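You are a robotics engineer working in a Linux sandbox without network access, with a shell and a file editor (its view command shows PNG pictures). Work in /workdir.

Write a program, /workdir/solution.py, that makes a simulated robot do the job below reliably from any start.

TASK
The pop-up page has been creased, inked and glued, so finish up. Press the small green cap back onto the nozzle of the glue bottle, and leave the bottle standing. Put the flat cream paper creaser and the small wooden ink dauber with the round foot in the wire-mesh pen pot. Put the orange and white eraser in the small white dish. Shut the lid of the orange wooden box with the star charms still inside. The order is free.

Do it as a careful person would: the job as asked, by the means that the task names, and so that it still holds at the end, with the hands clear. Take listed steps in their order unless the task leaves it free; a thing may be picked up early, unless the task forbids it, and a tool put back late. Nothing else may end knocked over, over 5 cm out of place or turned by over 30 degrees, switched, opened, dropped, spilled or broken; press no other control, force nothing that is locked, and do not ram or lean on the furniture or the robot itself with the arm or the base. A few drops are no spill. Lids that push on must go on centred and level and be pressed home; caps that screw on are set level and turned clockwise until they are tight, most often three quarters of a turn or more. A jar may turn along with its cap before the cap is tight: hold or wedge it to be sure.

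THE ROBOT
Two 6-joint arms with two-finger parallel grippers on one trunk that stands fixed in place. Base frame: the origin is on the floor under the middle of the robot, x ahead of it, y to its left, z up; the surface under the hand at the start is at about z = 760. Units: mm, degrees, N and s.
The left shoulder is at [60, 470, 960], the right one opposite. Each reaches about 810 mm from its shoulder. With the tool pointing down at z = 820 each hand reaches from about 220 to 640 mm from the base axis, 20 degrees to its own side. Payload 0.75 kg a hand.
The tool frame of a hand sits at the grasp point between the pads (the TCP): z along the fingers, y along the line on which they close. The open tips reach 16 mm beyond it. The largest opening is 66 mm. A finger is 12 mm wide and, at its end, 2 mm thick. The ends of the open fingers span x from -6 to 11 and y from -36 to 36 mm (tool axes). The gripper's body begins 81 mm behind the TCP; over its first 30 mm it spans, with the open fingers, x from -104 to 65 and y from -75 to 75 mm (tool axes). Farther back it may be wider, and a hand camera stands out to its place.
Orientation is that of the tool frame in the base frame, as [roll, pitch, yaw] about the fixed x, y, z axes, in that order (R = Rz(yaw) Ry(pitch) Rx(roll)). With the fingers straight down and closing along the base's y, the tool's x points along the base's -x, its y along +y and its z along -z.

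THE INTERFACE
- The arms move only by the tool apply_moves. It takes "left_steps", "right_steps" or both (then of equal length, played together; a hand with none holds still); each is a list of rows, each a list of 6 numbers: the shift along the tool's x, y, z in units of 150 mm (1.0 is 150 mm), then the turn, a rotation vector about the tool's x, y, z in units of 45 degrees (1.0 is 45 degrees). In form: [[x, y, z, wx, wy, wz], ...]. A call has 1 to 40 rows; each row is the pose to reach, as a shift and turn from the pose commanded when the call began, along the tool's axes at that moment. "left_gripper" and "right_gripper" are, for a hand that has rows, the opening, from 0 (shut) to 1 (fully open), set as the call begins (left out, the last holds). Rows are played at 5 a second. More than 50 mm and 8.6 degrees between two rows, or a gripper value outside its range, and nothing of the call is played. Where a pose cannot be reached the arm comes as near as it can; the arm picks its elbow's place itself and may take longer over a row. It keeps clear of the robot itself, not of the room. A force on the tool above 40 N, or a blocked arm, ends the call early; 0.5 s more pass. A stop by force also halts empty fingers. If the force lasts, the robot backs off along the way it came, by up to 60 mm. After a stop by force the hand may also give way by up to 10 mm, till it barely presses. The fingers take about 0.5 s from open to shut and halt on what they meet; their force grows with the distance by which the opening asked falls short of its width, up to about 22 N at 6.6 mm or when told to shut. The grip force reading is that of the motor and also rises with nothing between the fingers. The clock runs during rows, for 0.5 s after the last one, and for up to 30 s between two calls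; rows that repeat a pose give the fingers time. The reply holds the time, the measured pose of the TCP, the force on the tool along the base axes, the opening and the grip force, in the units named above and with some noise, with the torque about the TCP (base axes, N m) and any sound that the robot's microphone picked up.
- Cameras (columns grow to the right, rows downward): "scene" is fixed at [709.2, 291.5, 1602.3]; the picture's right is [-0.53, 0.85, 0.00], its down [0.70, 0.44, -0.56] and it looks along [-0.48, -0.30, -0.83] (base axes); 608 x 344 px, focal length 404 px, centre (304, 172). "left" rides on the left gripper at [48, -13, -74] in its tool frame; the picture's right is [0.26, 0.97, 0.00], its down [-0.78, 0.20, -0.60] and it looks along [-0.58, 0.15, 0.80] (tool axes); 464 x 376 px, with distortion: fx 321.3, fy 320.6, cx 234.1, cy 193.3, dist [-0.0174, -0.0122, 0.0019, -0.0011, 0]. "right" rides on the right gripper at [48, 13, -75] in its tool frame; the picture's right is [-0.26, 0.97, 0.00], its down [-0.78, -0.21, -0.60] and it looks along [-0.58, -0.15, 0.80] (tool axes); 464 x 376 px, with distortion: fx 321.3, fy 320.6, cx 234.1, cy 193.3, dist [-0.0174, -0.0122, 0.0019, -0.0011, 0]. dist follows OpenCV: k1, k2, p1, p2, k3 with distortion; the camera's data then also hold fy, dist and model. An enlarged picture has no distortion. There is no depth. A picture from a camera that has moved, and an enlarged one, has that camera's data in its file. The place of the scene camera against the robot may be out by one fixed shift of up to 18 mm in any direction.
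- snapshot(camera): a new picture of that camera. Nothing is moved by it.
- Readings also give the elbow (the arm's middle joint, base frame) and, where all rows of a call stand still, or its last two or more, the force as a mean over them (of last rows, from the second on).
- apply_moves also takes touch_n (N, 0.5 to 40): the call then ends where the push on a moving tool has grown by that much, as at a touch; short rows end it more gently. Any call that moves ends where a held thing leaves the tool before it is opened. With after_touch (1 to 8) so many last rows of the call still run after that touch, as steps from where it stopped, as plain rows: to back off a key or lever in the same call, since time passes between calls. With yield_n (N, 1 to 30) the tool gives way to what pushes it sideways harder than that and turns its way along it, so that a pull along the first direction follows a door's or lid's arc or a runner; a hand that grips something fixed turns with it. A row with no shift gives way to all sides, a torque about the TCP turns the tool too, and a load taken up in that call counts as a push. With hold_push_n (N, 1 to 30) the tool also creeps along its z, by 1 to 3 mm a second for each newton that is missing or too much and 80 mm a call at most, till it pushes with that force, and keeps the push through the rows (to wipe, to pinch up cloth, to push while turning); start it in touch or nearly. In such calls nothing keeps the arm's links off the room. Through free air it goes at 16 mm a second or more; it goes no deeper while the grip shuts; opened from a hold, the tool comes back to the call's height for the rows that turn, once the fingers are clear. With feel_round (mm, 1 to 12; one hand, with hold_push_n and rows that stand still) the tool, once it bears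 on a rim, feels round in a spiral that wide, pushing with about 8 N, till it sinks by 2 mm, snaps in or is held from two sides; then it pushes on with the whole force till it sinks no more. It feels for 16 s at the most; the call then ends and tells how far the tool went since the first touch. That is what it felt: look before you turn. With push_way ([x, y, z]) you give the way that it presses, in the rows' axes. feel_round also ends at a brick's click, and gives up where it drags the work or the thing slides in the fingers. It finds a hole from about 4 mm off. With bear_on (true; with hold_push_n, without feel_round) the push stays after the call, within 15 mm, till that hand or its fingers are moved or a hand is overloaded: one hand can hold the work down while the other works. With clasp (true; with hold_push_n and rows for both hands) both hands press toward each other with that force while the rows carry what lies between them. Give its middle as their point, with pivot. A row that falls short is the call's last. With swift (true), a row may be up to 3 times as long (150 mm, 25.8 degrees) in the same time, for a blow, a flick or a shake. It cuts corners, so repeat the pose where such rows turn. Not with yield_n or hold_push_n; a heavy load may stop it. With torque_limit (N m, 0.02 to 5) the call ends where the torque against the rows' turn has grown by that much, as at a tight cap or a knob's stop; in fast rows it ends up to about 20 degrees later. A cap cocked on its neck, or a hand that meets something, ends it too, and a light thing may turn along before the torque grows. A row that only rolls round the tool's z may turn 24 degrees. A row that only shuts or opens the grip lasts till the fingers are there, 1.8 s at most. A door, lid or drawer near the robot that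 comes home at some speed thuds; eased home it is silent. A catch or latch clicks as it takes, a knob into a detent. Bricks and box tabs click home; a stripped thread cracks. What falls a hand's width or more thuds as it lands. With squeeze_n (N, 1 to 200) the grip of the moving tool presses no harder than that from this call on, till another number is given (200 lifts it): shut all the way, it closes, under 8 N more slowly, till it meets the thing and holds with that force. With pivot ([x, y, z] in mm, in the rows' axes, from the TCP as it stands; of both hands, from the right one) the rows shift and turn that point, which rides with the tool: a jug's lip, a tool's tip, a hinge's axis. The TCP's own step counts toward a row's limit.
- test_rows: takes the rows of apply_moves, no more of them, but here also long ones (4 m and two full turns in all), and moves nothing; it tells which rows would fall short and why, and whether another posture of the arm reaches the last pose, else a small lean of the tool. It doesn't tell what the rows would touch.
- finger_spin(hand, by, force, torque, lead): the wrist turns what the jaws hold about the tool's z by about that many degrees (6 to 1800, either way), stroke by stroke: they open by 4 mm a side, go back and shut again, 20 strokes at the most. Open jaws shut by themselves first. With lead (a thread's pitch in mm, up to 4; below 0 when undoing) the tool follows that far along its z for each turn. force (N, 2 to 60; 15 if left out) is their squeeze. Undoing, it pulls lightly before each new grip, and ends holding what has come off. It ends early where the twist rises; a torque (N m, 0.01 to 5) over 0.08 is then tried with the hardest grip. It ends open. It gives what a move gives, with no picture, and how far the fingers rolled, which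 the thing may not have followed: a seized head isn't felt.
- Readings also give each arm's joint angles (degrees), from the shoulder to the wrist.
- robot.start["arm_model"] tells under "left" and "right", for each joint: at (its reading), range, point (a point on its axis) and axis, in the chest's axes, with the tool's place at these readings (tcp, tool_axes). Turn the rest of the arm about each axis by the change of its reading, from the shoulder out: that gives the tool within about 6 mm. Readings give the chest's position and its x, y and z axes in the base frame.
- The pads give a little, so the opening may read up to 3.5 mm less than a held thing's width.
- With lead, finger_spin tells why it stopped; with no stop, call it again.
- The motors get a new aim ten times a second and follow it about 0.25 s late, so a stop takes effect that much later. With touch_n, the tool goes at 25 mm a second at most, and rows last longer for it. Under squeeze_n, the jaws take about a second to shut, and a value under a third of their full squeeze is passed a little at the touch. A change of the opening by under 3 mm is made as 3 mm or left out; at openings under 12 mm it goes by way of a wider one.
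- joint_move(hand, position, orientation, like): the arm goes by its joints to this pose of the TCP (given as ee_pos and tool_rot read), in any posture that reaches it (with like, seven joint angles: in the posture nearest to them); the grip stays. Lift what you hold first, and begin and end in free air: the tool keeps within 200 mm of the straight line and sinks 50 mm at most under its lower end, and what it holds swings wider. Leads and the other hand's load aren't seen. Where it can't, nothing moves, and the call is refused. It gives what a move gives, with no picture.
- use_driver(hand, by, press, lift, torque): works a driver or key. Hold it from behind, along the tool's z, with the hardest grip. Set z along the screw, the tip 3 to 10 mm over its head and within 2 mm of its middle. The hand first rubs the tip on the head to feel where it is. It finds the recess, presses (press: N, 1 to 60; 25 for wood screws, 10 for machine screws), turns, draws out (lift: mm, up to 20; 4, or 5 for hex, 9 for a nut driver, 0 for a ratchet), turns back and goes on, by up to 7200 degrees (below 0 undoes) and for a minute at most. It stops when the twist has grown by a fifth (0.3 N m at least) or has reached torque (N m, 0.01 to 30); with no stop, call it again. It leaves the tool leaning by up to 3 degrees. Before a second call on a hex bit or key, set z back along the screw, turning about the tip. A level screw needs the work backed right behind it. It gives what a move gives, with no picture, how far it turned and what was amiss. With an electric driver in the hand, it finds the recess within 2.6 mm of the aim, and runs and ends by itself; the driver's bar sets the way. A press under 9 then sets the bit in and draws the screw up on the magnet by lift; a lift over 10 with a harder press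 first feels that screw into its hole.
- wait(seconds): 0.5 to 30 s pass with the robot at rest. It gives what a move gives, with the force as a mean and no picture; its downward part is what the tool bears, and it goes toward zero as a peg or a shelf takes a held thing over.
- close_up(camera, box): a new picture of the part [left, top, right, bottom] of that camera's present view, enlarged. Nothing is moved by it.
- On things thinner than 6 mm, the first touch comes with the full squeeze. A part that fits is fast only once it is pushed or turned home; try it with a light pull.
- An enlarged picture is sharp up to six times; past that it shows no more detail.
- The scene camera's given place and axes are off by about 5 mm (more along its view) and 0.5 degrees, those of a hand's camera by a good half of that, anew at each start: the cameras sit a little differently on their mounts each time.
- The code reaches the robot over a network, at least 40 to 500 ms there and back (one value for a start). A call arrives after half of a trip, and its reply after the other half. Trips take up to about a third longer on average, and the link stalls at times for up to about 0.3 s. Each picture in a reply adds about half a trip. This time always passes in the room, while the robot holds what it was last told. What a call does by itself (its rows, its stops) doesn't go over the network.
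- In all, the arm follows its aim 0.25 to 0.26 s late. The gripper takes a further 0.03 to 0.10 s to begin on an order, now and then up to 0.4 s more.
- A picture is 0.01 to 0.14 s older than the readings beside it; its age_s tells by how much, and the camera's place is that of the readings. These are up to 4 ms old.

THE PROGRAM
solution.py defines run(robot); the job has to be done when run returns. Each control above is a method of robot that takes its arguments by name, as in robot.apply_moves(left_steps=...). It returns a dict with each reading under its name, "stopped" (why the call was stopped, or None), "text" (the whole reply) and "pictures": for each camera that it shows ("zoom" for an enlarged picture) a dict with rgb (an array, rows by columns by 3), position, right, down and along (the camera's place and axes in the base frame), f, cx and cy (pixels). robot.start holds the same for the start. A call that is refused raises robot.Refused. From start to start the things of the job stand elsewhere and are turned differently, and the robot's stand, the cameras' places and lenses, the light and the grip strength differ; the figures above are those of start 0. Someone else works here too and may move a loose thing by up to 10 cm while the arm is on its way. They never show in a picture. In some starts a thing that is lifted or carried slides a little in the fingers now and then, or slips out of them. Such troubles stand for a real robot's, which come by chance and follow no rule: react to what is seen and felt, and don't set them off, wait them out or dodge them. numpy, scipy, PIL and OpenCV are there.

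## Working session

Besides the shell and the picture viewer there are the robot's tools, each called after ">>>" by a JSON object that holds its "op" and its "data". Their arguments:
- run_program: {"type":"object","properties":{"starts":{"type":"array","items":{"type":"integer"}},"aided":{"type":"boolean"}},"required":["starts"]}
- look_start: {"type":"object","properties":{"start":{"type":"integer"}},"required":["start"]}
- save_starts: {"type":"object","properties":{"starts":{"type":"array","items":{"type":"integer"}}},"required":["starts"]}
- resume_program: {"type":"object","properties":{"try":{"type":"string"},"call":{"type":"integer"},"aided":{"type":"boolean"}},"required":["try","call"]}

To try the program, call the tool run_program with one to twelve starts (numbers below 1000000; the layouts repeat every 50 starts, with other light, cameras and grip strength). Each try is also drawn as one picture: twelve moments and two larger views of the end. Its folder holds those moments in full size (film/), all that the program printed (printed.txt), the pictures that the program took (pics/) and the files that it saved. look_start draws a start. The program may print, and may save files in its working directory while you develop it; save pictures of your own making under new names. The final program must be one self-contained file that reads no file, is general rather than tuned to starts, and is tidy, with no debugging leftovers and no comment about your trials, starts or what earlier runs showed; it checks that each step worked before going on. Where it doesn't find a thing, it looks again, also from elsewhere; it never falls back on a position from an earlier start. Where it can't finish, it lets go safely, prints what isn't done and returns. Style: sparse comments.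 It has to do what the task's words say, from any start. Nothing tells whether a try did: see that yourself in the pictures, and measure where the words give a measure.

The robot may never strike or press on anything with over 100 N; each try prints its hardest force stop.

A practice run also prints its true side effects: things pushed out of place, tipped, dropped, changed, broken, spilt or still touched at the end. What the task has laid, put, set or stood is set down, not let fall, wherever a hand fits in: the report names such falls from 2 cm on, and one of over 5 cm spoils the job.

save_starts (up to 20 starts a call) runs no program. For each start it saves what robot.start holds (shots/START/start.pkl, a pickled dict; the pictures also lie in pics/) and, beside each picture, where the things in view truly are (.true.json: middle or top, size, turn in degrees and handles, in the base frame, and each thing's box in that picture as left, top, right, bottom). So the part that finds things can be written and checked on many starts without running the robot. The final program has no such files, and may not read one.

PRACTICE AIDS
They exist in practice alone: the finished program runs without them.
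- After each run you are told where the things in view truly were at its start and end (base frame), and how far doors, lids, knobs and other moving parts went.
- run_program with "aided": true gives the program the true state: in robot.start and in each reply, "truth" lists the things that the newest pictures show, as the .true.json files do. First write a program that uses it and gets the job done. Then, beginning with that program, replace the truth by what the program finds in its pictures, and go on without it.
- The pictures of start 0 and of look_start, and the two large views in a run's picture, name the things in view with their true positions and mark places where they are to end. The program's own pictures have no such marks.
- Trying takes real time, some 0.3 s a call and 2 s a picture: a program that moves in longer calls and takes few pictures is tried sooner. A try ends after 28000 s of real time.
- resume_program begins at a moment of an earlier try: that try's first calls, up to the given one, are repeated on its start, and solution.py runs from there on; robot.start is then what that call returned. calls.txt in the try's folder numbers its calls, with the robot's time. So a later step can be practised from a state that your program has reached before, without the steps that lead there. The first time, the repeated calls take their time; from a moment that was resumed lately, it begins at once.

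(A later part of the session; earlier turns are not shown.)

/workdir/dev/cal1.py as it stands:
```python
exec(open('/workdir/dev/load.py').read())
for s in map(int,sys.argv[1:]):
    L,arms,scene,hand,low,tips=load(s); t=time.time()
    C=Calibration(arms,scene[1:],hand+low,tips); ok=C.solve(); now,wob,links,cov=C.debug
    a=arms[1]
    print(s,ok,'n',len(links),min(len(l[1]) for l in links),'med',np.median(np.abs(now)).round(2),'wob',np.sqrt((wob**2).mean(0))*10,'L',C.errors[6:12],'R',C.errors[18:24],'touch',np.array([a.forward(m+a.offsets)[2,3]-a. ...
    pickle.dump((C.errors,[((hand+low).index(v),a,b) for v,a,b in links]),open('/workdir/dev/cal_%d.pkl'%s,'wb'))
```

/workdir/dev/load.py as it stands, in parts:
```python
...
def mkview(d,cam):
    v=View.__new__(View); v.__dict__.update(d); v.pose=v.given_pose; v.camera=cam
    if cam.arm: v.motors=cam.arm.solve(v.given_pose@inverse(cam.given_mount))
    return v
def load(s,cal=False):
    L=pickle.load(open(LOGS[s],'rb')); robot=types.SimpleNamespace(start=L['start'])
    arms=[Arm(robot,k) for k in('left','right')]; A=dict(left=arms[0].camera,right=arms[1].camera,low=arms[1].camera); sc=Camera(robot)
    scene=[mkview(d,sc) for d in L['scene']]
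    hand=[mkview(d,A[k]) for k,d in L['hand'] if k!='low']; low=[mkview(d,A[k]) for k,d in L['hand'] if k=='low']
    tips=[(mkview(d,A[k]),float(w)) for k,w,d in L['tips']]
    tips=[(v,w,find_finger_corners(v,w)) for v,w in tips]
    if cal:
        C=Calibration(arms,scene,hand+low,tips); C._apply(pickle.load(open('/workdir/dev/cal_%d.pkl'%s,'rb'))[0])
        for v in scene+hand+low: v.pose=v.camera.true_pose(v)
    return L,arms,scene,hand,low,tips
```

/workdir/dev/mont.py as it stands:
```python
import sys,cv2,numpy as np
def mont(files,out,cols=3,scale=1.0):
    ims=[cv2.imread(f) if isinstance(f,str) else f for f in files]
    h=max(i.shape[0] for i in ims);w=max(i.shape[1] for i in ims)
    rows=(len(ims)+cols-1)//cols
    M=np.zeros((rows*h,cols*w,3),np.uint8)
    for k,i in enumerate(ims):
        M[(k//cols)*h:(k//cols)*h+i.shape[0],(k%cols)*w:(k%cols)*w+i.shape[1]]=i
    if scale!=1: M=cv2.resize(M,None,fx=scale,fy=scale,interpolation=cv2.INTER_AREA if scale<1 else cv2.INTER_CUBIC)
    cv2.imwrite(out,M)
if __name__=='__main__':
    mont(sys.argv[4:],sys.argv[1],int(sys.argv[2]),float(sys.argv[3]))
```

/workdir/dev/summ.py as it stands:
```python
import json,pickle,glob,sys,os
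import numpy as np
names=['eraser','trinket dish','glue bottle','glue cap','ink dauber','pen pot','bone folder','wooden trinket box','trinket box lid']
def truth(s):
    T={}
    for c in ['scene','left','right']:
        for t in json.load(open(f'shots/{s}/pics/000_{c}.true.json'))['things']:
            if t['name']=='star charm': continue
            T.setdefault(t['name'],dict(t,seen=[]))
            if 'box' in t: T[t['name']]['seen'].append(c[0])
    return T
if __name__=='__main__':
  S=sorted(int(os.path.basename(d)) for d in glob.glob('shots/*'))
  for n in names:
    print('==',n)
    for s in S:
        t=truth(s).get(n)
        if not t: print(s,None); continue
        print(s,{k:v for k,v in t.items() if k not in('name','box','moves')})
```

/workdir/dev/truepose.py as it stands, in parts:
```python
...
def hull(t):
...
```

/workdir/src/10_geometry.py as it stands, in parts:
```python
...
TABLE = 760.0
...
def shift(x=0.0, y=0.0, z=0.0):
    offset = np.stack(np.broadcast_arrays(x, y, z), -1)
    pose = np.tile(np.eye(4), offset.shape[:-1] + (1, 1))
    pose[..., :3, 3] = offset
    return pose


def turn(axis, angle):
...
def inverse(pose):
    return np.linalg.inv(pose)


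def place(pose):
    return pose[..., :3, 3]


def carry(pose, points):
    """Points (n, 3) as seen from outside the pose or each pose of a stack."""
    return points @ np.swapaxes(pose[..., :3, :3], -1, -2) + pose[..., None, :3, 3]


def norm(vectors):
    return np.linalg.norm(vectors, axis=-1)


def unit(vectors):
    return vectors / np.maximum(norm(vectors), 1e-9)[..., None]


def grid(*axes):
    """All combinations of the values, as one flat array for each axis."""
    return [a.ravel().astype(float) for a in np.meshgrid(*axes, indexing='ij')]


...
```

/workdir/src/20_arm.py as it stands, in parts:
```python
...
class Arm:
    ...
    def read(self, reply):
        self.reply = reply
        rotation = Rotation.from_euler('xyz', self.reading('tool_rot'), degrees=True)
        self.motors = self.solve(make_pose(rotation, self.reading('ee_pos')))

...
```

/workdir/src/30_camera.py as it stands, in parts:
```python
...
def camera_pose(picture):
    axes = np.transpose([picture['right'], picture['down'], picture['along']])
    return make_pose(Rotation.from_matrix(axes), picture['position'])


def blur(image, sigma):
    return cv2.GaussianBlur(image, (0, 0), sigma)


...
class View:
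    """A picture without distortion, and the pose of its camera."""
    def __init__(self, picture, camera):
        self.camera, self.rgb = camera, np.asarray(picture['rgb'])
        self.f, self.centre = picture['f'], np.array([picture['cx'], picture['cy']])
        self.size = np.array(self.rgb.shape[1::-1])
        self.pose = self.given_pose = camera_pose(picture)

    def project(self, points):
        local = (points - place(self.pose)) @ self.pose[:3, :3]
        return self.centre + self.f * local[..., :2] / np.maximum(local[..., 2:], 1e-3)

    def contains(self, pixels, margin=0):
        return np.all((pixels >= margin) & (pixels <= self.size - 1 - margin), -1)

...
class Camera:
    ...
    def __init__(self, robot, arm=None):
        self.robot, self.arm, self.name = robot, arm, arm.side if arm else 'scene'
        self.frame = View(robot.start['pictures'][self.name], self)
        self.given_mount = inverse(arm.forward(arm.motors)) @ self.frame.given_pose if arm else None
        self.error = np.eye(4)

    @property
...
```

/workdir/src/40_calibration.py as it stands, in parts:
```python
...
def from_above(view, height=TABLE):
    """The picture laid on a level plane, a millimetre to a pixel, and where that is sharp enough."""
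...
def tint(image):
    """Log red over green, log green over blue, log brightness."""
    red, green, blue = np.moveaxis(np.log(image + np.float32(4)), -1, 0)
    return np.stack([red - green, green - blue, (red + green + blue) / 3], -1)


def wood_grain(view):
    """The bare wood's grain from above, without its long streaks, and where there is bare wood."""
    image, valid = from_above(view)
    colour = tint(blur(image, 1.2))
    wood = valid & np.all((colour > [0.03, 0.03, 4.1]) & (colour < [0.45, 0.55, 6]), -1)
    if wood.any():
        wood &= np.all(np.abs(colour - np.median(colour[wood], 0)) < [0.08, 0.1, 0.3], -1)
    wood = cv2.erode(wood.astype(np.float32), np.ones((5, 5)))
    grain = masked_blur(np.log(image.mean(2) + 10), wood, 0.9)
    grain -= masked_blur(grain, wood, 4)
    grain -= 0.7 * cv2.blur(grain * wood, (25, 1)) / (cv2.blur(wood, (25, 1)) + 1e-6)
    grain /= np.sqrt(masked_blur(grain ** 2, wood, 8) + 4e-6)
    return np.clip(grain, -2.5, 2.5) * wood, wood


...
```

View /workdir/dev/m.png

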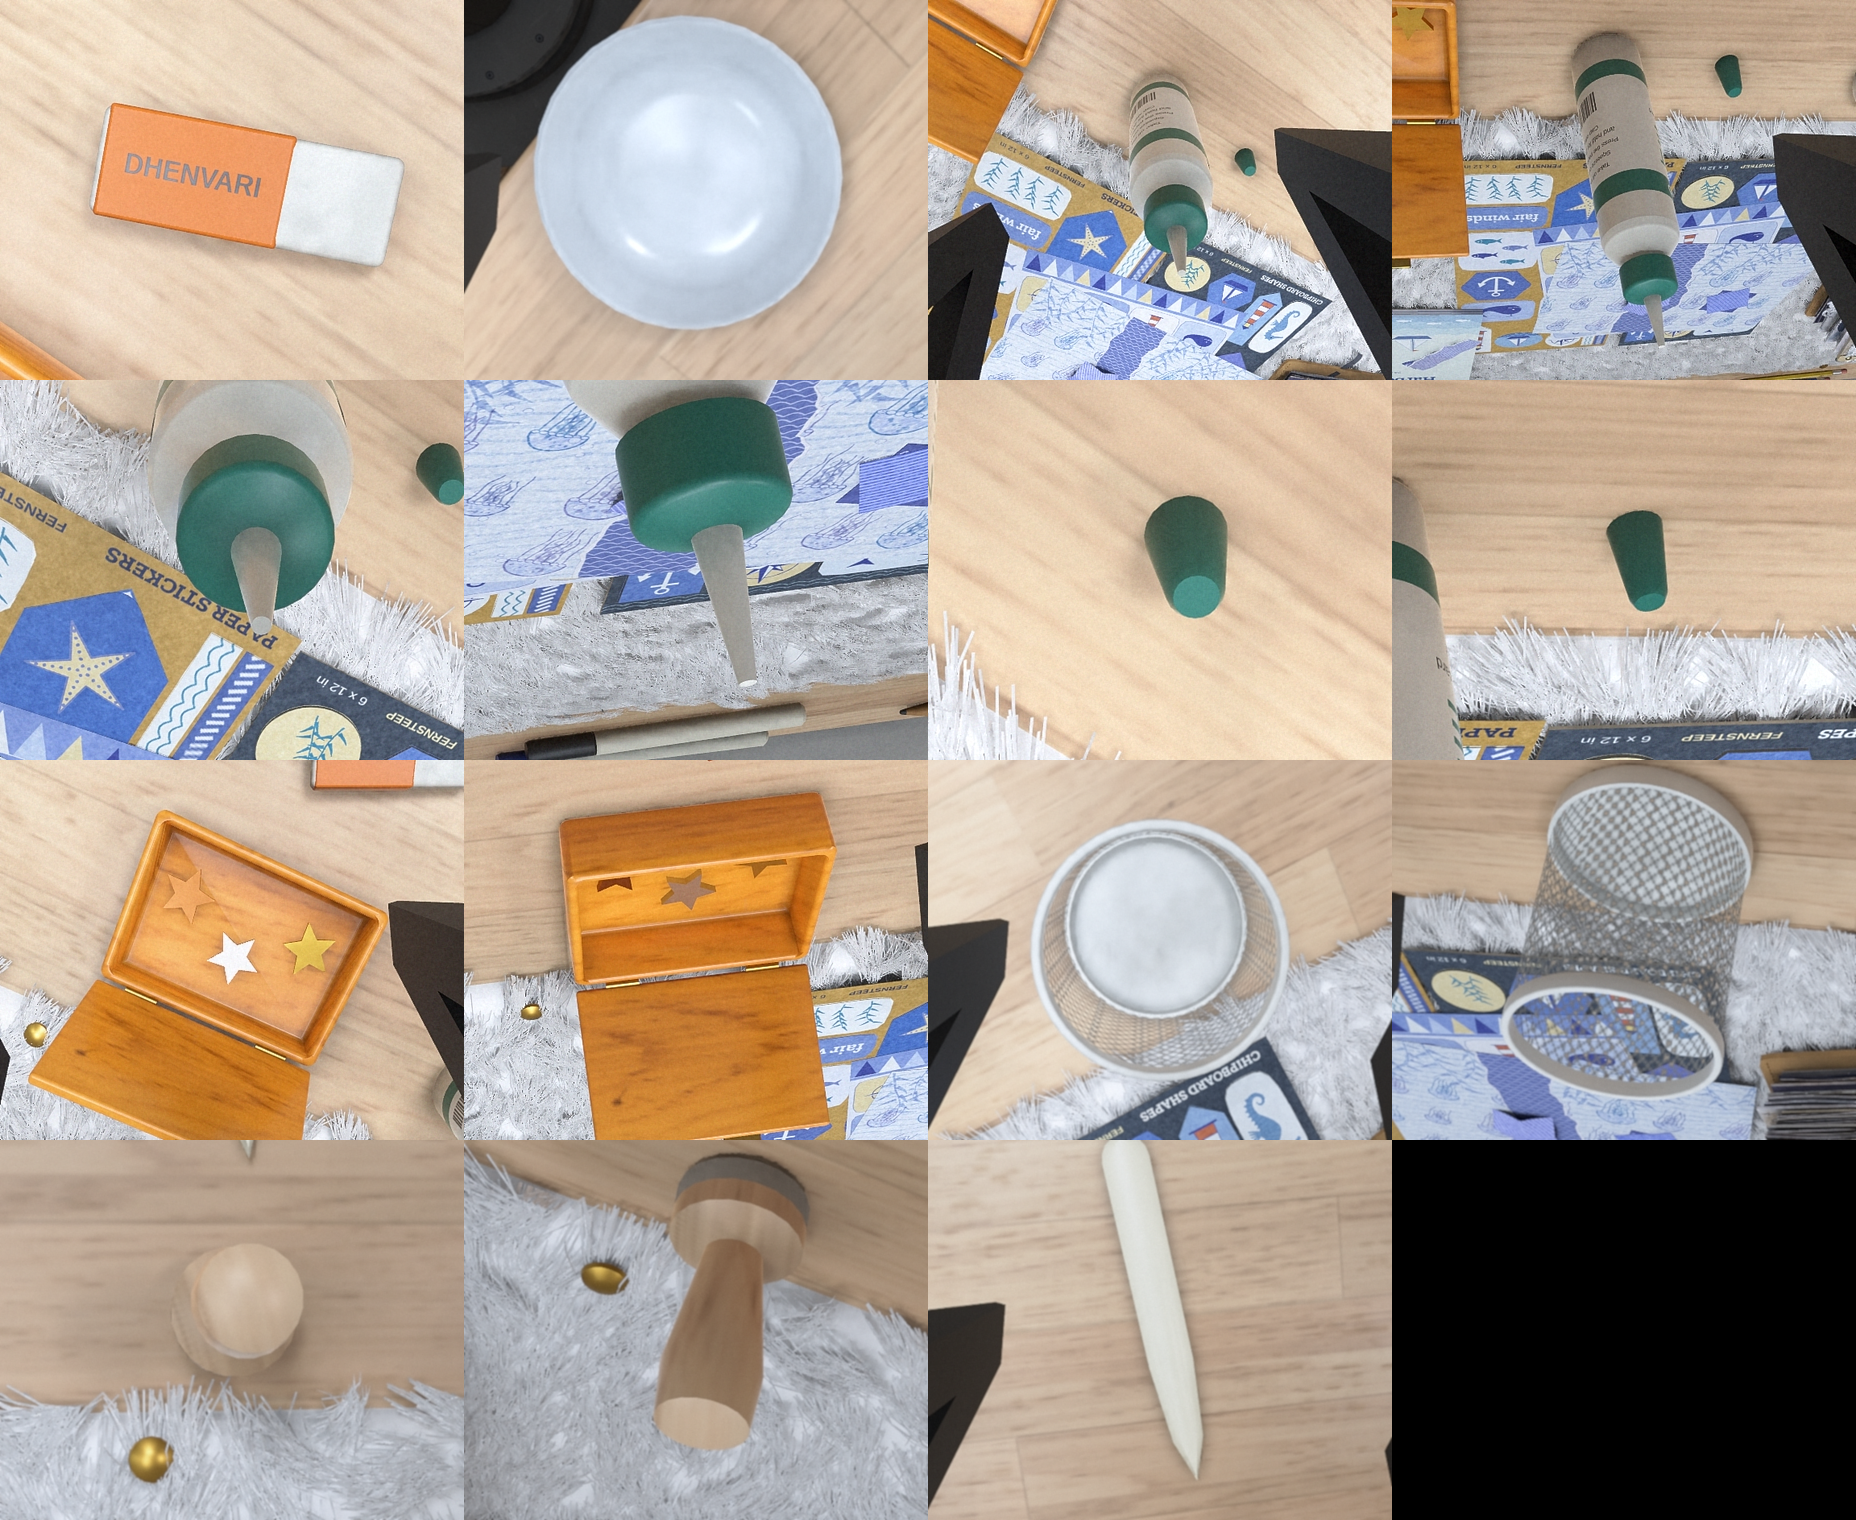

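```bash
cd /workdir && cat > src/50_things.py <<'E'
# ---------------------------------------------------------------- things

class Part:
    """A convex piece of a thing, in the thing's own frame, whose origin is the middle of its foot."""

    def __init__(self, colour, points, opaque=True):
        self.colour, self.points, self.opaque = colour, np.array(points, float), opaque


def turned(colour, *profile, opaque=True):
    angles = np.radians(np.arange(0, 360, 10))
    return Part(colour, [(r * np.cos(a), r * np.sin(a), z) for r, z in profile for a in angles], opaque)


def slab(colour, half_outline, bottom, top):
    return Part(colour, [(x, side * y, z) for x, y in half_outline for side in (-1, 1) for z in (bottom, top)])


PARTS = {
    'cap': [turned('green', (7, 0), (3.7, 21))],
    'bottle': [turned('pale', (17, 0), (19, 3), (19, 14)), turned('green', (19, 14), (19, 24)),
               turned('pale', (19, 24), (19, 88)), turned('green', (19, 88), (19, 99)),
               turned('pale', (19, 99), (19, 116), (13, 128)), turned('green', (13, 128), (13, 142), (11.5, 143.5)),
               turned('pale', (3.8, 145), (1.2, 170))],
    'dauber': [turned('pale', (15.5, 0), (15.5, 7)), turned('wooden', (16, 7), (16, 15)),
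               turned('wooden', (7.5, 15), (11, 50), (9, 70))],
    'pot': [turned('pale', (40, 0), (40, 8)), turned('pale', (40, 92), (40, 98), opaque=False)],
    'dish': [turned('white', (33, 0), (49.5, 23), (49.5, 25))],
    'eraser': [slab('orange', [(-29.5, 11.2), (8, 11.2)], 0, 12), slab('white', [(8, 11), (30, 11), (31, 10)], 0, 12)],
    'creaser': [slab('cream', [(-75.5, 3), (-73, 7), (-67, 10), (25, 10), (58, 6.5), (75.5, 0.5)], 1.5, 4.5)],
    'box': [slab('orange', [(-35, 48), (-33, 50), (33, 50), (35, 48)], 0, 28)],
    'lid': [slab('orange', [(-70, 50), (0, 50)], 0, 5)],
}
HINGE = shift(35.5, 0, 28)


def outline(parts, pose, view, count):
    """About so many points along the parts' visible outlines, with their outward directions in the picture."""
    hulls = []
    for part in sorted(parts, key=lambda part: norm(carry(pose, part.points).mean(0) - place(view.pose))):
        pixels = view.project(carry(pose, part.points))
        ring = cv2.convexHull(pixels.astype(np.float32), returnPoints=False).ravel()
        sides = np.roll(pixels[ring], -1, 0) - pixels[ring]
        hulls.append((part, part.points[ring], pixels[ring], unit(sides[:, ::-1] * [1, -1]), np.r_[0, np.cumsum(norm(sides))]))
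    spacing, found = sum(hull[-1][-1] for hull in hulls) / count, []
    for k, (part, corners, _, normals, lengths) in enumerate(hulls):
        marks = np.interp(np.arange(spacing / 2, lengths[-1], spacing), lengths, np.arange(len(lengths)))
        side, along = marks.astype(int), marks[:, None] % 1
        points = corners[side] * (1 - along) + np.roll(corners, -1, 0)[side] * along
        pixels, shown = view.project(carry(pose, points)), np.ones(len(points), bool)
        for nearer, _, its_pixels, its_normals, _ in hulls[:k]:
            if nearer.opaque:
                shown &= np.sum((pixels[:, None] - its_pixels) * its_normals, -1).max(1) > 0.5
        found.append((points[shown], normals[side][shown], np.full(shown.sum(), part.colour)))
    return [np.concatenate(column) for column in zip(*found)]


E
cat >> dev/load.py <<'E'
TN={'eraser':'eraser','dish':'trinket dish','bottle':'glue bottle','cap':'glue cap','dauber':'ink dauber','pot':'pen pot','creaser':'bone folder','box':'wooden trinket box'}
def true_pose(name,T):
    if name=='lid': return true_pose('box',T)@HINGE@turn('y',110)
    t=T[TN[name]]; return shift(*t['centre'][:2],760)@turn('z',t['yaw']+(90 if name=='box' else 0))
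def draw(v,items,k=2,count=400):
    im=cv2.resize(np.ascontiguousarray(v.rgb[...,::-1]),None,fx=k,fy=k,interpolation=cv2.INTER_CUBIC)
    for parts,pose in items:
        if ((place(pose)-place(v.pose))@v.pose[:3,2])<30: continue
        P,N,C=outline(parts,pose,v,count)
        for u in (v.project(carry(pose,P))+0.5)*k-0.5:
            if np.abs(u).max()<5000: cv2.circle(im,tuple(int(x) for x in (u*4).round()),4,(0,0,255),-1,cv2.LINE_AA,2)
    return im
E
cat > dev/shape1.py <<'E'
exec(open('/workdir/dev/load.py').read())
from mont import mont
L=pickle.load(open('runs/013_start1/log.pkl','rb')); ims=[]; T={n:t for n,t,d in L}; R={v:k for k,v in TN.items()}
for i,(n,t,d) in enumerate(L):
    v=View.__new__(View); v.__dict__.update(d); k=R[n]
    if i in (2,4,6,12): continue
    ims.append(draw(v,[(PARTS[m],true_pose(m,T)) for m in ([k,'lid'] if k=='box' else [k])],1,150))
mont(ims,'dev/m.png',4,1.0)
E
python3 dev/shape1.py | cut -c1-330
```

```text
(no output)
```

View /workdir/dev/m.png

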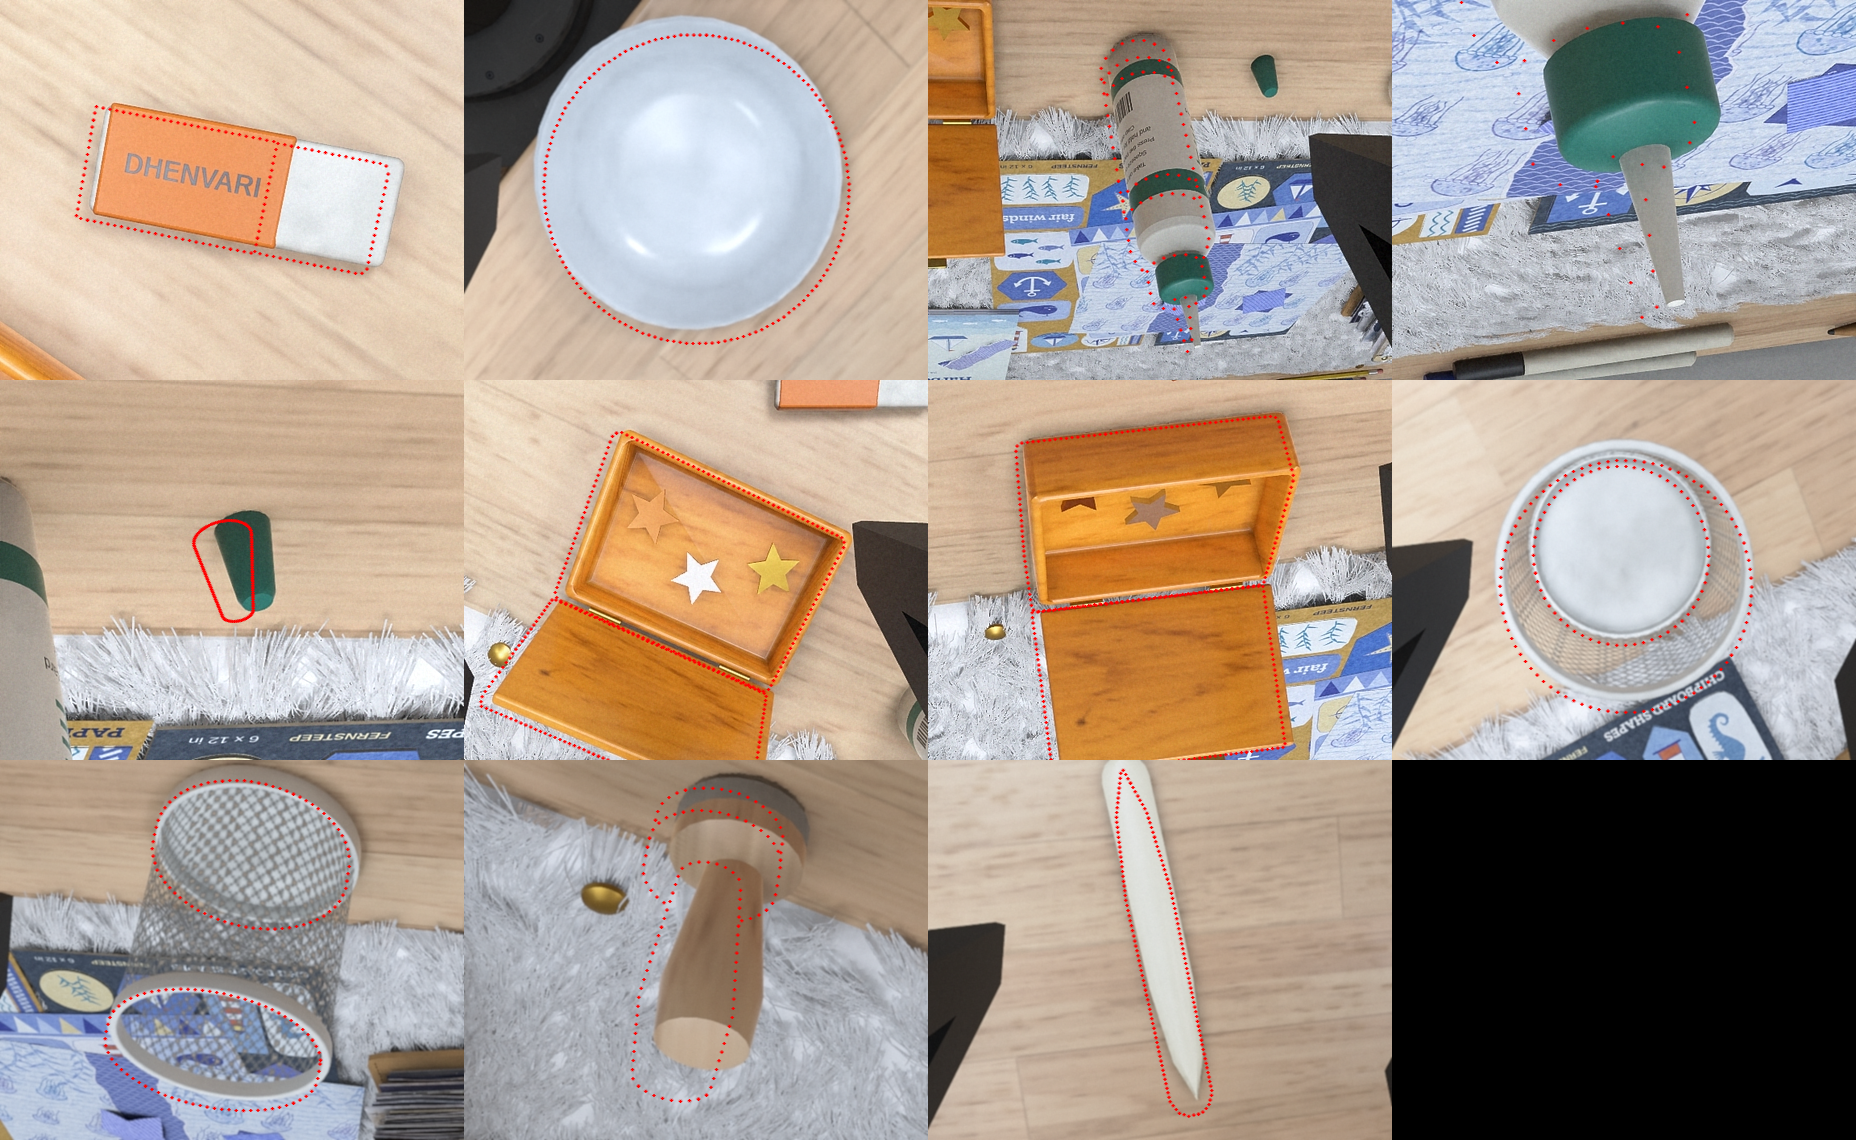

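```bash
cd /workdir && python3 - <<'E'
s=open('src/50_things.py').read()
s=s.replace("[(-75.5, 3), (-73, 7), (-67, 10), (25, 10), (58, 6.5), (75.5, 0.5)]","[(-75.5, 0.5), (-58, 6.5), (-25, 10), (67, 10), (73, 7), (75.5, 3)]")
open('src/50_things.py','w').write(s)
E
cat > dev/col1.py <<'E'
exec(open('/workdir/dev/load.py').read())
from collections import defaultdict
from summ import truth
D=defaultdict(list); W=[]
for s in range(12):
    L,arms,scene,hand,low,tips=load(s,True); T=truth(s)
    for cam in (scene[0].camera,arms[0].camera,arms[1].camera):
        V=[v for v in scene[1:]+hand if v.camera is cam]; w=[]
        for v in V:
            im,ok=from_above(v); g,m=wood_grain(v)
            if m.sum()>3000: w.append(np.median(tint(im[m>0]),0))
        ref=np.median(w,0); W.append(np.r_[ref,np.std(w,0)])
        for v in V:
            t=tint(blur(v.rgb.astype(np.float32),0.8))-ref
            for name in PARTS:
                for k,p in enumerate(PARTS[name]):
                    if name=='pot' and k==1 or name=='bottle' and k in(1,3,6,0) or name=='dauber' and k==0: continue
                    u=v.project(carry(true_pose(name,T),p.points).mean(0))
                    if v.contains(u,2): D[name,k,p.colour].append(t[int(u[1]+.5),int(u[0]+.5)])
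np.set_printoptions(precision=2)
W=np.array(W); print('wood',np.percentile(W,[0,10,50,90,100],axis=0))
for k,x in D.items():
    x=np.array(x); x=x[(x[:,2]>-1.0)|(x[:,0]<-0.6)]
    print(k,len(x),*np.percentile(x,[5,20,50,80,95],axis=0).T)
E
python3 dev/col1.py
```

```text
wood [[0.09 0.12 5.09 0.   0.01 0.02]
 [0.12 0.14 5.18 0.01 0.01 0.03]
 [0.15 0.19 5.25 0.01 0.01 0.05]
 [0.18 0.23 5.35 0.02 0.02 0.09]
 [0.21 0.25 5.39 0.05 0.07 0.11]]
('cap', 0, 'green') 63 [-0.65 -0.54 -0.21 -0.09 -0.02] [-0.1  -0.04 -0.01  0.01  0.04] [-0.99 -0.92 -0.64 -0.35 -0.08]
('bottle', 2, 'pale') 108 [-0.17 -0.11 -0.08 -0.05 -0.01] [-0.15 -0.1  -0.08 -0.05 -0.02] [-0.73 -0.39 -0.25 -0.13 -0.03]
('bottle', 4, 'pale') 97 [-0.43 -0.14 -0.12 -0.11 -0.09] [-0.14 -0.13 -0.12 -0.1  -0.04] [-0.86 -0.48 -0.1   0.02  0.11]
('bottle', 5, 'green') 99 [-0.7  -0.63 -0.57 -0.53 -0.46] [-0.13 -0.12 -0.11 -0.09 -0.05] [-0.85 -0.58 -0.44 -0.35 -0.27]
('dish', 0, 'white') 98 [-0.19 -0.18 -0.17 -0.15 -0.13] [-0.22 -0.21 -0.2  -0.18 -0.14] [0.16 0.2  0.24 0.29 0.33]
('eraser', 0, 'orange') 105 [0.27 0.32 0.36 0.41 0.43] [0.2  0.26 0.4  0.55 0.65] [-0.62 -0.5  -0.39 -0.28 -0.22]
('eraser', 1, 'white') 100 [-0.17 -0.15 -0.15 -0.13 -0.11] [-0.18 -0.17 -0.16 -0.15 -0.14] [0.09 0.14 0.2  0.24 0.28]
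('box', 0, 'orange') 111 [-0.12 -0.07  0.12  0.21  0.26] [-0.16 -0.1   0.16  0.45  0.71] [-0.5  -0.27 -0.15  0.    0.19]
('lid', 0, 'orange') 105 [-0.11  0.25  0.36  0.39  0.41] [-0.12  0.58  0.88  1.14  1.18] [-0.85 -0.74 -0.63 -0.38 -0.08]
('dauber', 1, 'wooden') 108 [-0.03  0.01  0.04  0.11  0.14] [-0.04  0.    0.03  0.11  0.15] [-0.48 -0.41 -0.21 -0.08  0.02]
('dauber', 2, 'wooden') 98 [-0.08 -0.02  0.05  0.1   0.12] [-0.05 -0.01  0.06  0.11  0.13] [-0.46 -0.35 -0.22  0.07  0.17]
('pot', 0, 'pale') 99 [-0.16 -0.15 -0.14 -0.13 -0.11] [-0.17 -0.16 -0.16 -0.15 -0.14] [-0.23 -0.11  0.01  0.08  0.17]
('creaser', 0, 'cream') 90 [-0.18 -0.16 -0.14 -0.12 -0.11] [-0.18 -0.15 -0.12 -0.1  -0.09] [0.13 0.2  0.24 0.28 0.32]
```

```bash
cd /workdir && cat > src/55_seeing.py <<'E'
# ---------------------------------------------------------------- seeing

# Lowest and highest tint of each colour, against the tint of the table's wood.
COLOURS = {
    'green': ([-2.0, -0.4, -2.0], [-0.38, 0.2, 0.1]),
    'orange': ([0.16, 0.15, -1.2], [1.0, 2.0, 0.1]),
    'white': ([-0.3, -0.32, -0.2], [-0.08, -0.09, 0.7]),
    'cream': ([-0.25, -0.2, 0.0], [-0.08, -0.06, 0.7]),
    'pale': ([-0.25, -0.3, -0.8], [-0.02, -0.03, 0.7]),
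    'wooden': ([-0.06, -0.05, -0.8], [0.2, 0.22, 0.4]),
    'robot': ([-0.33, -0.6, -9.0], [0.05, 0.05, -1.1]),
}


def likeness(tints, colours):
    low, high = np.moveaxis(np.array([COLOURS[colour] for colour in colours], np.float32), 1, 0)
    return np.clip(1 - (np.maximum(low - tints, tints - high) / np.float32([0.05, 0.05, 0.2])).max(-1), 0, 1)


def features(view, level):
    """Tints, and edges as vectors at twice their normal's angle, of the picture shrunk by the level's scale."""
    if level not in view.levels:
        scale = 2 ** (level / 2)
        image = blur(view.rgb.astype(np.float32), 0.7 * scale)
        image = cv2.warpAffine(image, np.eye(2, 3) / scale, tuple((view.size / scale).astype(int).tolist()))
        tints = tint(image) - np.float32(view.camera.wood)
        weighted = tints * np.float32([1.5, 1.2, 1])
        dx, dy = cv2.Sobel(weighted, -1, 1, 0) / 8, cv2.Sobel(weighted, -1, 0, 1) / 8
        xx, yy, xy = (dx * dx).sum(2), (dy * dy).sum(2), (dx * dy).sum(2)
        strongest = cv2.dilate(xx + yy, np.ones((5, 5))) + 0.018 ** 2
        view.levels[level] = tints, np.dstack([xx - yy, 2 * xy]) / np.sqrt(strongest * (xx + yy + 0.018 ** 2))[..., None]
    return view.levels[level]


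def sample(image, pixels, outside):
    return cv2.remap(image, pixels.astype(np.float32), None, cv2.INTER_LINEAR, borderValue=(outside,) * 3)


def agreement(parts, poses, views, grain, count=60):
    """How well the outline at each of some similar poses fits edges about the grain wide, and in how many views it shows."""
    middle = poses[len(poses) // 2]
    centre, total, shown = carry(middle, parts[0].points).mean(0), np.zeros(len(poses)), np.zeros(len(poses))
    for view in views:
        depth = (centre - place(view.pose)) @ view.pose[:3, 2]
        if depth < 50 or not view.contains(view.project(centre), -110 * view.f / depth):
            continue
        level = max(0, int(round(2 * np.log2(grain * view.f / depth))))
        tints, edges = features(view, level)
        points, normals, colours = outline(parts, middle, view, count)
        pixels = view.project(carry(poses, points)) / 2 ** (level / 2)
        inside = sample(tints, pixels - 1.5 * normals, -5)
        visible = (inside[..., 0] > -3) * (1 - likeness(inside, ['robot']))
        across = np.sum(sample(edges, pixels, 0) * np.c_[normals[:, 0] ** 2 - normals[:, 1] ** 2, 2 * normals.prod(1)], -1)
        total += np.mean(visible * likeness(inside, colours) * across, 1)
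        shown += visible.mean(1)
    return total / (shown + 0.25), shown


def refine(parts, pose, views, plane=np.eye(4), yaw_step=0.0, grains=(3, 2, 1.2, 0.7, 0.4)):
    """Shifts and turns the pose within the plane until the outline fits best. Returns the pose and its fit."""
    for grain in grains:
        centre = carry(pose, np.vstack([part.points for part in parts])).mean(0)
        frame = shift(*centre - place(plane)) @ plane
        x, y, yaw = grid(np.arange(-3, 4) / 2, np.arange(-3, 4) / 2, np.arange(-2, 3) / 2 if yaw_step else [0])
        poses = frame @ shift(x * grain, y * grain) @ turn('z', yaw * yaw_step * grain / 3) @ inverse(frame) @ pose
        pose = poses[agreement(parts, poses, views, grain, 100)[0].argmax()]
    return pose, agreement(parts, pose[None], views, 1.0, 100)[0][0]


def search(parts, rest, yaw_step, views, low, high):
    """The best fits of a thing that rests on the table in the given way, between two corners."""
    found, cell = [], 160 if yaw_step else 64
    for yaw in np.arange(0, 360, 2 * yaw_step) if yaw_step else [0]:
        for left, near in itertools.product(np.arange(low[1], high[1], cell), np.arange(low[0], high[0], cell)):
            x, y = grid(near + np.arange(0, cell + 1, 4), left + np.arange(0, cell + 1, 4))
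            poses = shift(x, y, TABLE) @ (turn('z', yaw) @ rest)
            fit, shown = agreement(parts, poses, views, 3, 20 if yaw_step else 40)
            fit *= shown / (shown + 0.7) * (x <= high[0]) * (y <= high[1])
            found.append((fit.max(), poses[fit.argmax()]))
    found.sort(key=lambda pair: -pair[0])
    return [refine(parts, pose, views, yaw_step=yaw_step) for _, pose in found[:6]]


E
python3 - <<'E'
s=open('src/30_camera.py').read()
s=s.replace("        self.pose = self.given_pose = camera_pose(picture)\n","        self.pose = self.given_pose = camera_pose(picture)\n        self.levels = {}\n")
s=s.replace("        self.error = np.eye(4)\n","        self.error, self.wood = np.eye(4), None\n")
open('src/30_camera.py','w').write(s)
s=open('src/40_calibration.py').read()
s=s.replace('''def wood_grain(view):
    """The bare wood's grain from above, without its long streaks, and where there is bare wood."""
    image, valid = from_above(view)
    colour = tint(blur(image, 1.2))
''','''def bare_wood(image, valid):
    colour = tint(blur(image, 1.2))
''').replace('''    wood = cv2.erode(wood.astype(np.float32), np.ones((5, 5)))
''','''    return cv2.erode(wood.astype(np.float32), np.ones((5, 5)))


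def wood_tint(views):
    images = [from_above(view) for view in views]
    return np.median(tint(np.vstack([image[bare_wood(image, valid) > 0] for image, valid in images])), 0)


def wood_grain(view):
    """The bare wood's grain from above, without its long streaks, and where there is bare wood."""
    image, valid = from_above(view)
    wood = bare_wood(image, valid)
''')
open('src/40_calibration.py','w').write(s)
s=open('dev/load.py').read()
s=s.replace("v.camera=cam\n","v.camera=cam; v.levels={}\n")
s=s.replace("""        for v in scene+hand+low: v.pose=v.camera.true_pose(v)
""","""        for v in scene+hand+low: v.pose=v.camera.true_pose(v)
        f='/workdir/dev/wood_%d.pkl'%s
        if not os.path.exists(f): pickle.dump([wood_tint([v for v in scene[1:]+hand if v.camera is c]) for c in (sc,A['left'],A['right'])],open(f,'wb'))
        sc.wood,A['left'].wood,A['right'].wood=pickle.load(open(f,'rb'))
""")
s+="""
from summ import truth
YS=dict(eraser=8,creaser=4,box=6)
"""
open('dev/load.py','w').write(s)
E
cat > dev/det1.py <<'E'
exec(open('/workdir/dev/load.py').read())
for s in map(int,sys.argv[1:]):
    L,arms,scene,hand,low,tips=load(s,True); T=truth(s); R={}
    for key,V in (('scene',scene[1:]),('left',[v for v in hand if v.camera.name=='left']),('right',[v for v in hand if v.camera.name=='right']),('all',scene[1:]+hand)):
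        o=[]
        for n in TN:
            p0=true_pose(n,T); p,f=refine(PARTS[n],p0,V,yaw_step=YS.get(n,0),grains=(4,3,3,2,1.2,.7,.4))
            o.append('%s %5.1f %5.1f %.2f'%(n[:3],*(place(p)-place(p0))[:2],f) if f>0.2 else n[:3]+' '*17)
        print(s,key[0],' |'.join(o))
E
export OMP_NUM_THREADS=1 OPENBLAS_NUM_THREADS=1; (python3 dev/cal1.py 0 1 2 3 4 5 > /tmp/a.txt & python3 dev/cal1.py 6 7 8 9 10 11 > /tmp/b.txt; wait); time python3 dev/det1.py 0 1 3 6
```

```text
0 s era   5.3  -4.1 0.44 |dis   5.8  -4.1 0.71 |bot   5.2  -5.6 0.38 |cap   6.0  -4.4 0.30 |dau   4.3  -3.4 0.26 |pot   5.0  -6.0 0.55 |cre   2.9  -2.6 0.60 |box   5.7  -0.6 0.41
0 l era   5.0  -2.8 0.46 |dis   5.1  -3.5 0.74 |bot   6.1  -6.3 0.27 |cap                  |dau   4.9  -3.7 0.31 |pot   4.4  -6.8 0.43 |cre   4.6  -2.5 0.62 |box   6.0  -6.0 0.38
0 r era   5.7  -3.9 0.41 |dis   7.1  -3.1 0.48 |bot   6.0  -4.0 0.26 |cap   6.8  -3.9 0.31 |dau   7.6   2.5 0.29 |pot   6.5   3.0 0.43 |cre  -1.0   5.2 0.53 |box   7.7  -4.8 0.56
0 a era   5.7  -3.2 0.46 |dis   5.4  -3.6 0.68 |bot   5.4  -4.7 0.30 |cap   6.7  -4.1 0.24 |dau   5.6  -4.0 0.28 |pot   4.6  -6.1 0.44 |cre   0.9  -0.9 0.56 |box   6.4  -5.0 0.48
1 s era  -3.7   2.1 0.39 |dis  -4.8   0.6 0.50 |bot  -4.8   1.4 0.31 |cap                  |dau  -7.4   1.1 0.30 |pot  -5.4   1.0 0.42 |cre -11.0  -0.3 0.55 |box  -2.8   6.6 0.30
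1 l era  -5.2   2.8 0.33 |dis  -5.2   1.3 0.70 |bot  -4.2  -0.2 0.24 |cap  -5.2   3.6 0.27 |dau  -6.4   2.0 0.29 |pot  -4.2   1.1 0.43 |cre  -9.8   0.5 0.65 |box  -2.2   0.8 0.37
1 r era  -3.6   1.3 0.55 |dis  -4.6   0.5 0.53 |bot  -3.5   2.5 0.30 |cap  -3.9   1.2 0.23 |dau  -6.0   9.1 0.32 |pot  -3.8   6.9 0.41 |cre  -9.6   4.8 0.49 |box  -1.5   2.3 0.54
1 a era  -3.9   1.4 0.47 |dis  -5.0   0.9 0.65 |bot  -4.4   2.2 0.27 |cap  -4.5   3.1 0.22 |dau  -7.6   1.5 0.30 |pot  -4.4   1.2 0.42 |cre  -9.3   0.6 0.57 |box  -1.9   1.8 0.47
3 s era   2.4   4.0 0.48 |dis  -0.7   2.3 0.48 |bot  -0.4   4.9 0.32 |cap  -1.6   5.5 0.42 |dau  -6.0  -5.6 0.25 |pot  -3.1   4.1 0.39 |cre  -6.9   4.2 0.35 |box   5.7   1.8 0.50
3 l era   1.3   4.7 0.32 |dis  -0.1   1.8 0.55 |bot   0.5   2.4 0.24 |cap   2.2   4.0 0.22 |dau  -5.9   3.8 0.26 |pot  -2.1   2.4 0.38 |cre  -5.9   0.9 0.42 |box   5.8   3.2 0.22
3 r era   1.8   5.6 0.36 |dis  -0.3   3.4 0.57 |bot   0.7   7.3 0.22 |cap                  |dau  -6.3  -9.9 0.26 |pot   0.6   6.3 0.32 |cre  -7.5   3.6 0.46 |box   4.2   6.6 0.53
3 a era   2.4   3.9 0.37 |dis  -0.7   2.7 0.54 |bot   0.2   5.2 0.23 |cap  -1.3   4.6 0.21 |dau  -6.6   3.5 0.26 |pot   0.6   5.8 0.33 |cre  -5.9   1.1 0.41 |box   4.8   6.7 0.41
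6 s era   7.0  -0.6 0.47 |dis   6.4  -0.8 0.72 |bot   7.0  -1.2 0.29 |cap                  |dau   6.5   1.2 0.30 |pot   5.8  -3.5 0.49 |cre   5.5  -1.3 0.63 |box   6.4   3.6 0.41
6 l era   6.6  -0.3 0.39 |dis   5.8  -0.6 0.65 |bot   8.1  -3.0 0.25 |cap                  |dau   6.7   0.8 0.30 |pot   8.5  -2.4 0.41 |cre   5.7  -0.4 0.73 |box   9.2   0.8 0.32
6 r era   6.5  -1.2 0.55 |dis   6.4  -1.0 0.64 |bot   7.9  -0.2 0.25 |cap   6.0  -0.9 0.26 |dau   6.2  -5.9 0.30 |pot  10.1   3.6 0.39 |cre                  |box   9.8   0.0 0.52
6 a era   6.7  -0.9 0.50 |dis   6.2  -0.8 0.69 |bot   7.1  -0.4 0.26 |cap                  |dau   6.4   0.9 0.29 |pot   6.6  -2.8 0.38 |cre   5.5  -1.0 0.72 |box   9.4   0.0 0.44
real	0m24.687s
user	0m24.129s
sys	0m0.736s
```

```bash
cd /workdir && cat > dev/shape2.py <<'E'
exec(open('/workdir/dev/load.py').read())
from mont import mont
L=pickle.load(open('runs/013_start1/log.pkl','rb')); ims=[]; T={n:t for n,t,d in L}; R={v:k for k,v in TN.items()}
w=pickle.load(open('dev/wood_1.pkl','rb')); V={}
for i,(n,t,d) in enumerate(L):
    v=View.__new__(View); v.__dict__.update(d); v.levels={}; v.camera=types.SimpleNamespace(wood=w[1 if t['centre'][1]>30 else 2]); V.setdefault(R[n],[]).append(v)
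# shape builders: parameters are fitted together with the pose
B={'cap':(lambda p:[turned('green',(p[0],0),(p[1],p[2]))],[7,3.7,21]),
'bottle':(lambda p:[turned('pale',(17,0),(p[0],3),(p[0],p[1])),turned('green',(p[0],p[1]),(p[0],p[2])),turned('pale',(p[0],p[2]),(p[0],p[3])),turned('green',(p[0],p[3]),(p[0],p[4])),turned('pale',(p[0],p[4]),(p[0],p[5]),(13,p[6])),turned('green',(p[7],p[6]),(p[7],p[8]),(p[7]-1.5,p[8]+1.5)),turned('pale',(p[9],p[10]),(p[11],170))],[19,14,24,88,99,116,128,13,142,3.8,145,1.2]),
'dauber':(lambda p:[turned('pale',(p[0],0),(p[0],p[1])),turned('wooden',(p[2],p[1]),(p[2],p[3])),turned('wooden',(p[4],p[3]),(p[5],p[6]),(p[7],70))],[15.5,7,16,15,7.5,11,50,9]),
'pot':(lambda p:[turned('pale',(p[0],0),(p[0],p[1])),turned('pale',(p[2],p[3]),(p[2],98),opaque=False)],[40,8,40,92]),
'dish':(lambda p:[turned('white',(33,0),(p[0],23),(p[0],25))],[49.5]),
'eraser':(lambda p:[slab('orange',[(p[0],p[1]),(p[2],p[1])],0,12),slab('white',[(p[2],p[3]),(30,p[3]),(31,10)],0,12)],[-29.5,11.2,8,11]),
'creaser':(lambda p:[slab('cream',[(-75.5,0.5),(-60,p[0]),(-35,p[1]),(-5,p[2]),(30,p[3]),(67,p[4]),(73,7),(75.5,3)],1.5,4.5)],[6.5,9,10,10,10])}
for k,(f,p) in B.items():
    p=np.array(p,float); pose=shift(-4.5,1.5)@true_pose(k,T)
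    for g in (2,1,0.6,0.4,0.3):
        pose,fit=refine(f(p),pose,V[k],yaw_step=YS.get(k,0),grains=(g,g))
        for j in range(len(p)):
            d=np.arange(-3,4)*g/2; sc=[agreement(f(p+x*np.eye(len(p))[j]),pose[None],V[k],g,500)[0][0] for x in d]; p[j]+=d[np.argmax(sc)]
    print(k,p,place(pose),round(fit,2))
    for v in V[k][{'bottle':1}.get(k,0):]: ims.append(draw(v,[(f(p),pose)],1,150))
mont(ims,'dev/m.png',4,1.0)
E
python3 dev/shape2.py | cut -c1-330
```

```text
cap [ 6.3  4.2 20.2] [445.8  23.7 760. ] 0.68
bottle [ 19.   19.1  28.4  87.4  98.5 112.9 129.3  12.7 141.3   4.  145.1   1.4] [445.7 -47.6 760. ] 0.43
dauber [15.6  6.  15.8 12.6  5.9 11.7 46.   8. ] [463.4 375.6 760. ] 0.39
pot [40.6  6.5 39.4 92.5] [440.6 145.6 760. ] 0.43
dish [49.6] [272.5  55.1 760. ] 0.7
eraser [-29.4  11.2   8.5  10.5] [ 339.3 -152.8  760. ] 0.63
creaser [ 6.5  9.3 10.2  3.5  9.8] [347.7 369.6 760. ] 0.67
```

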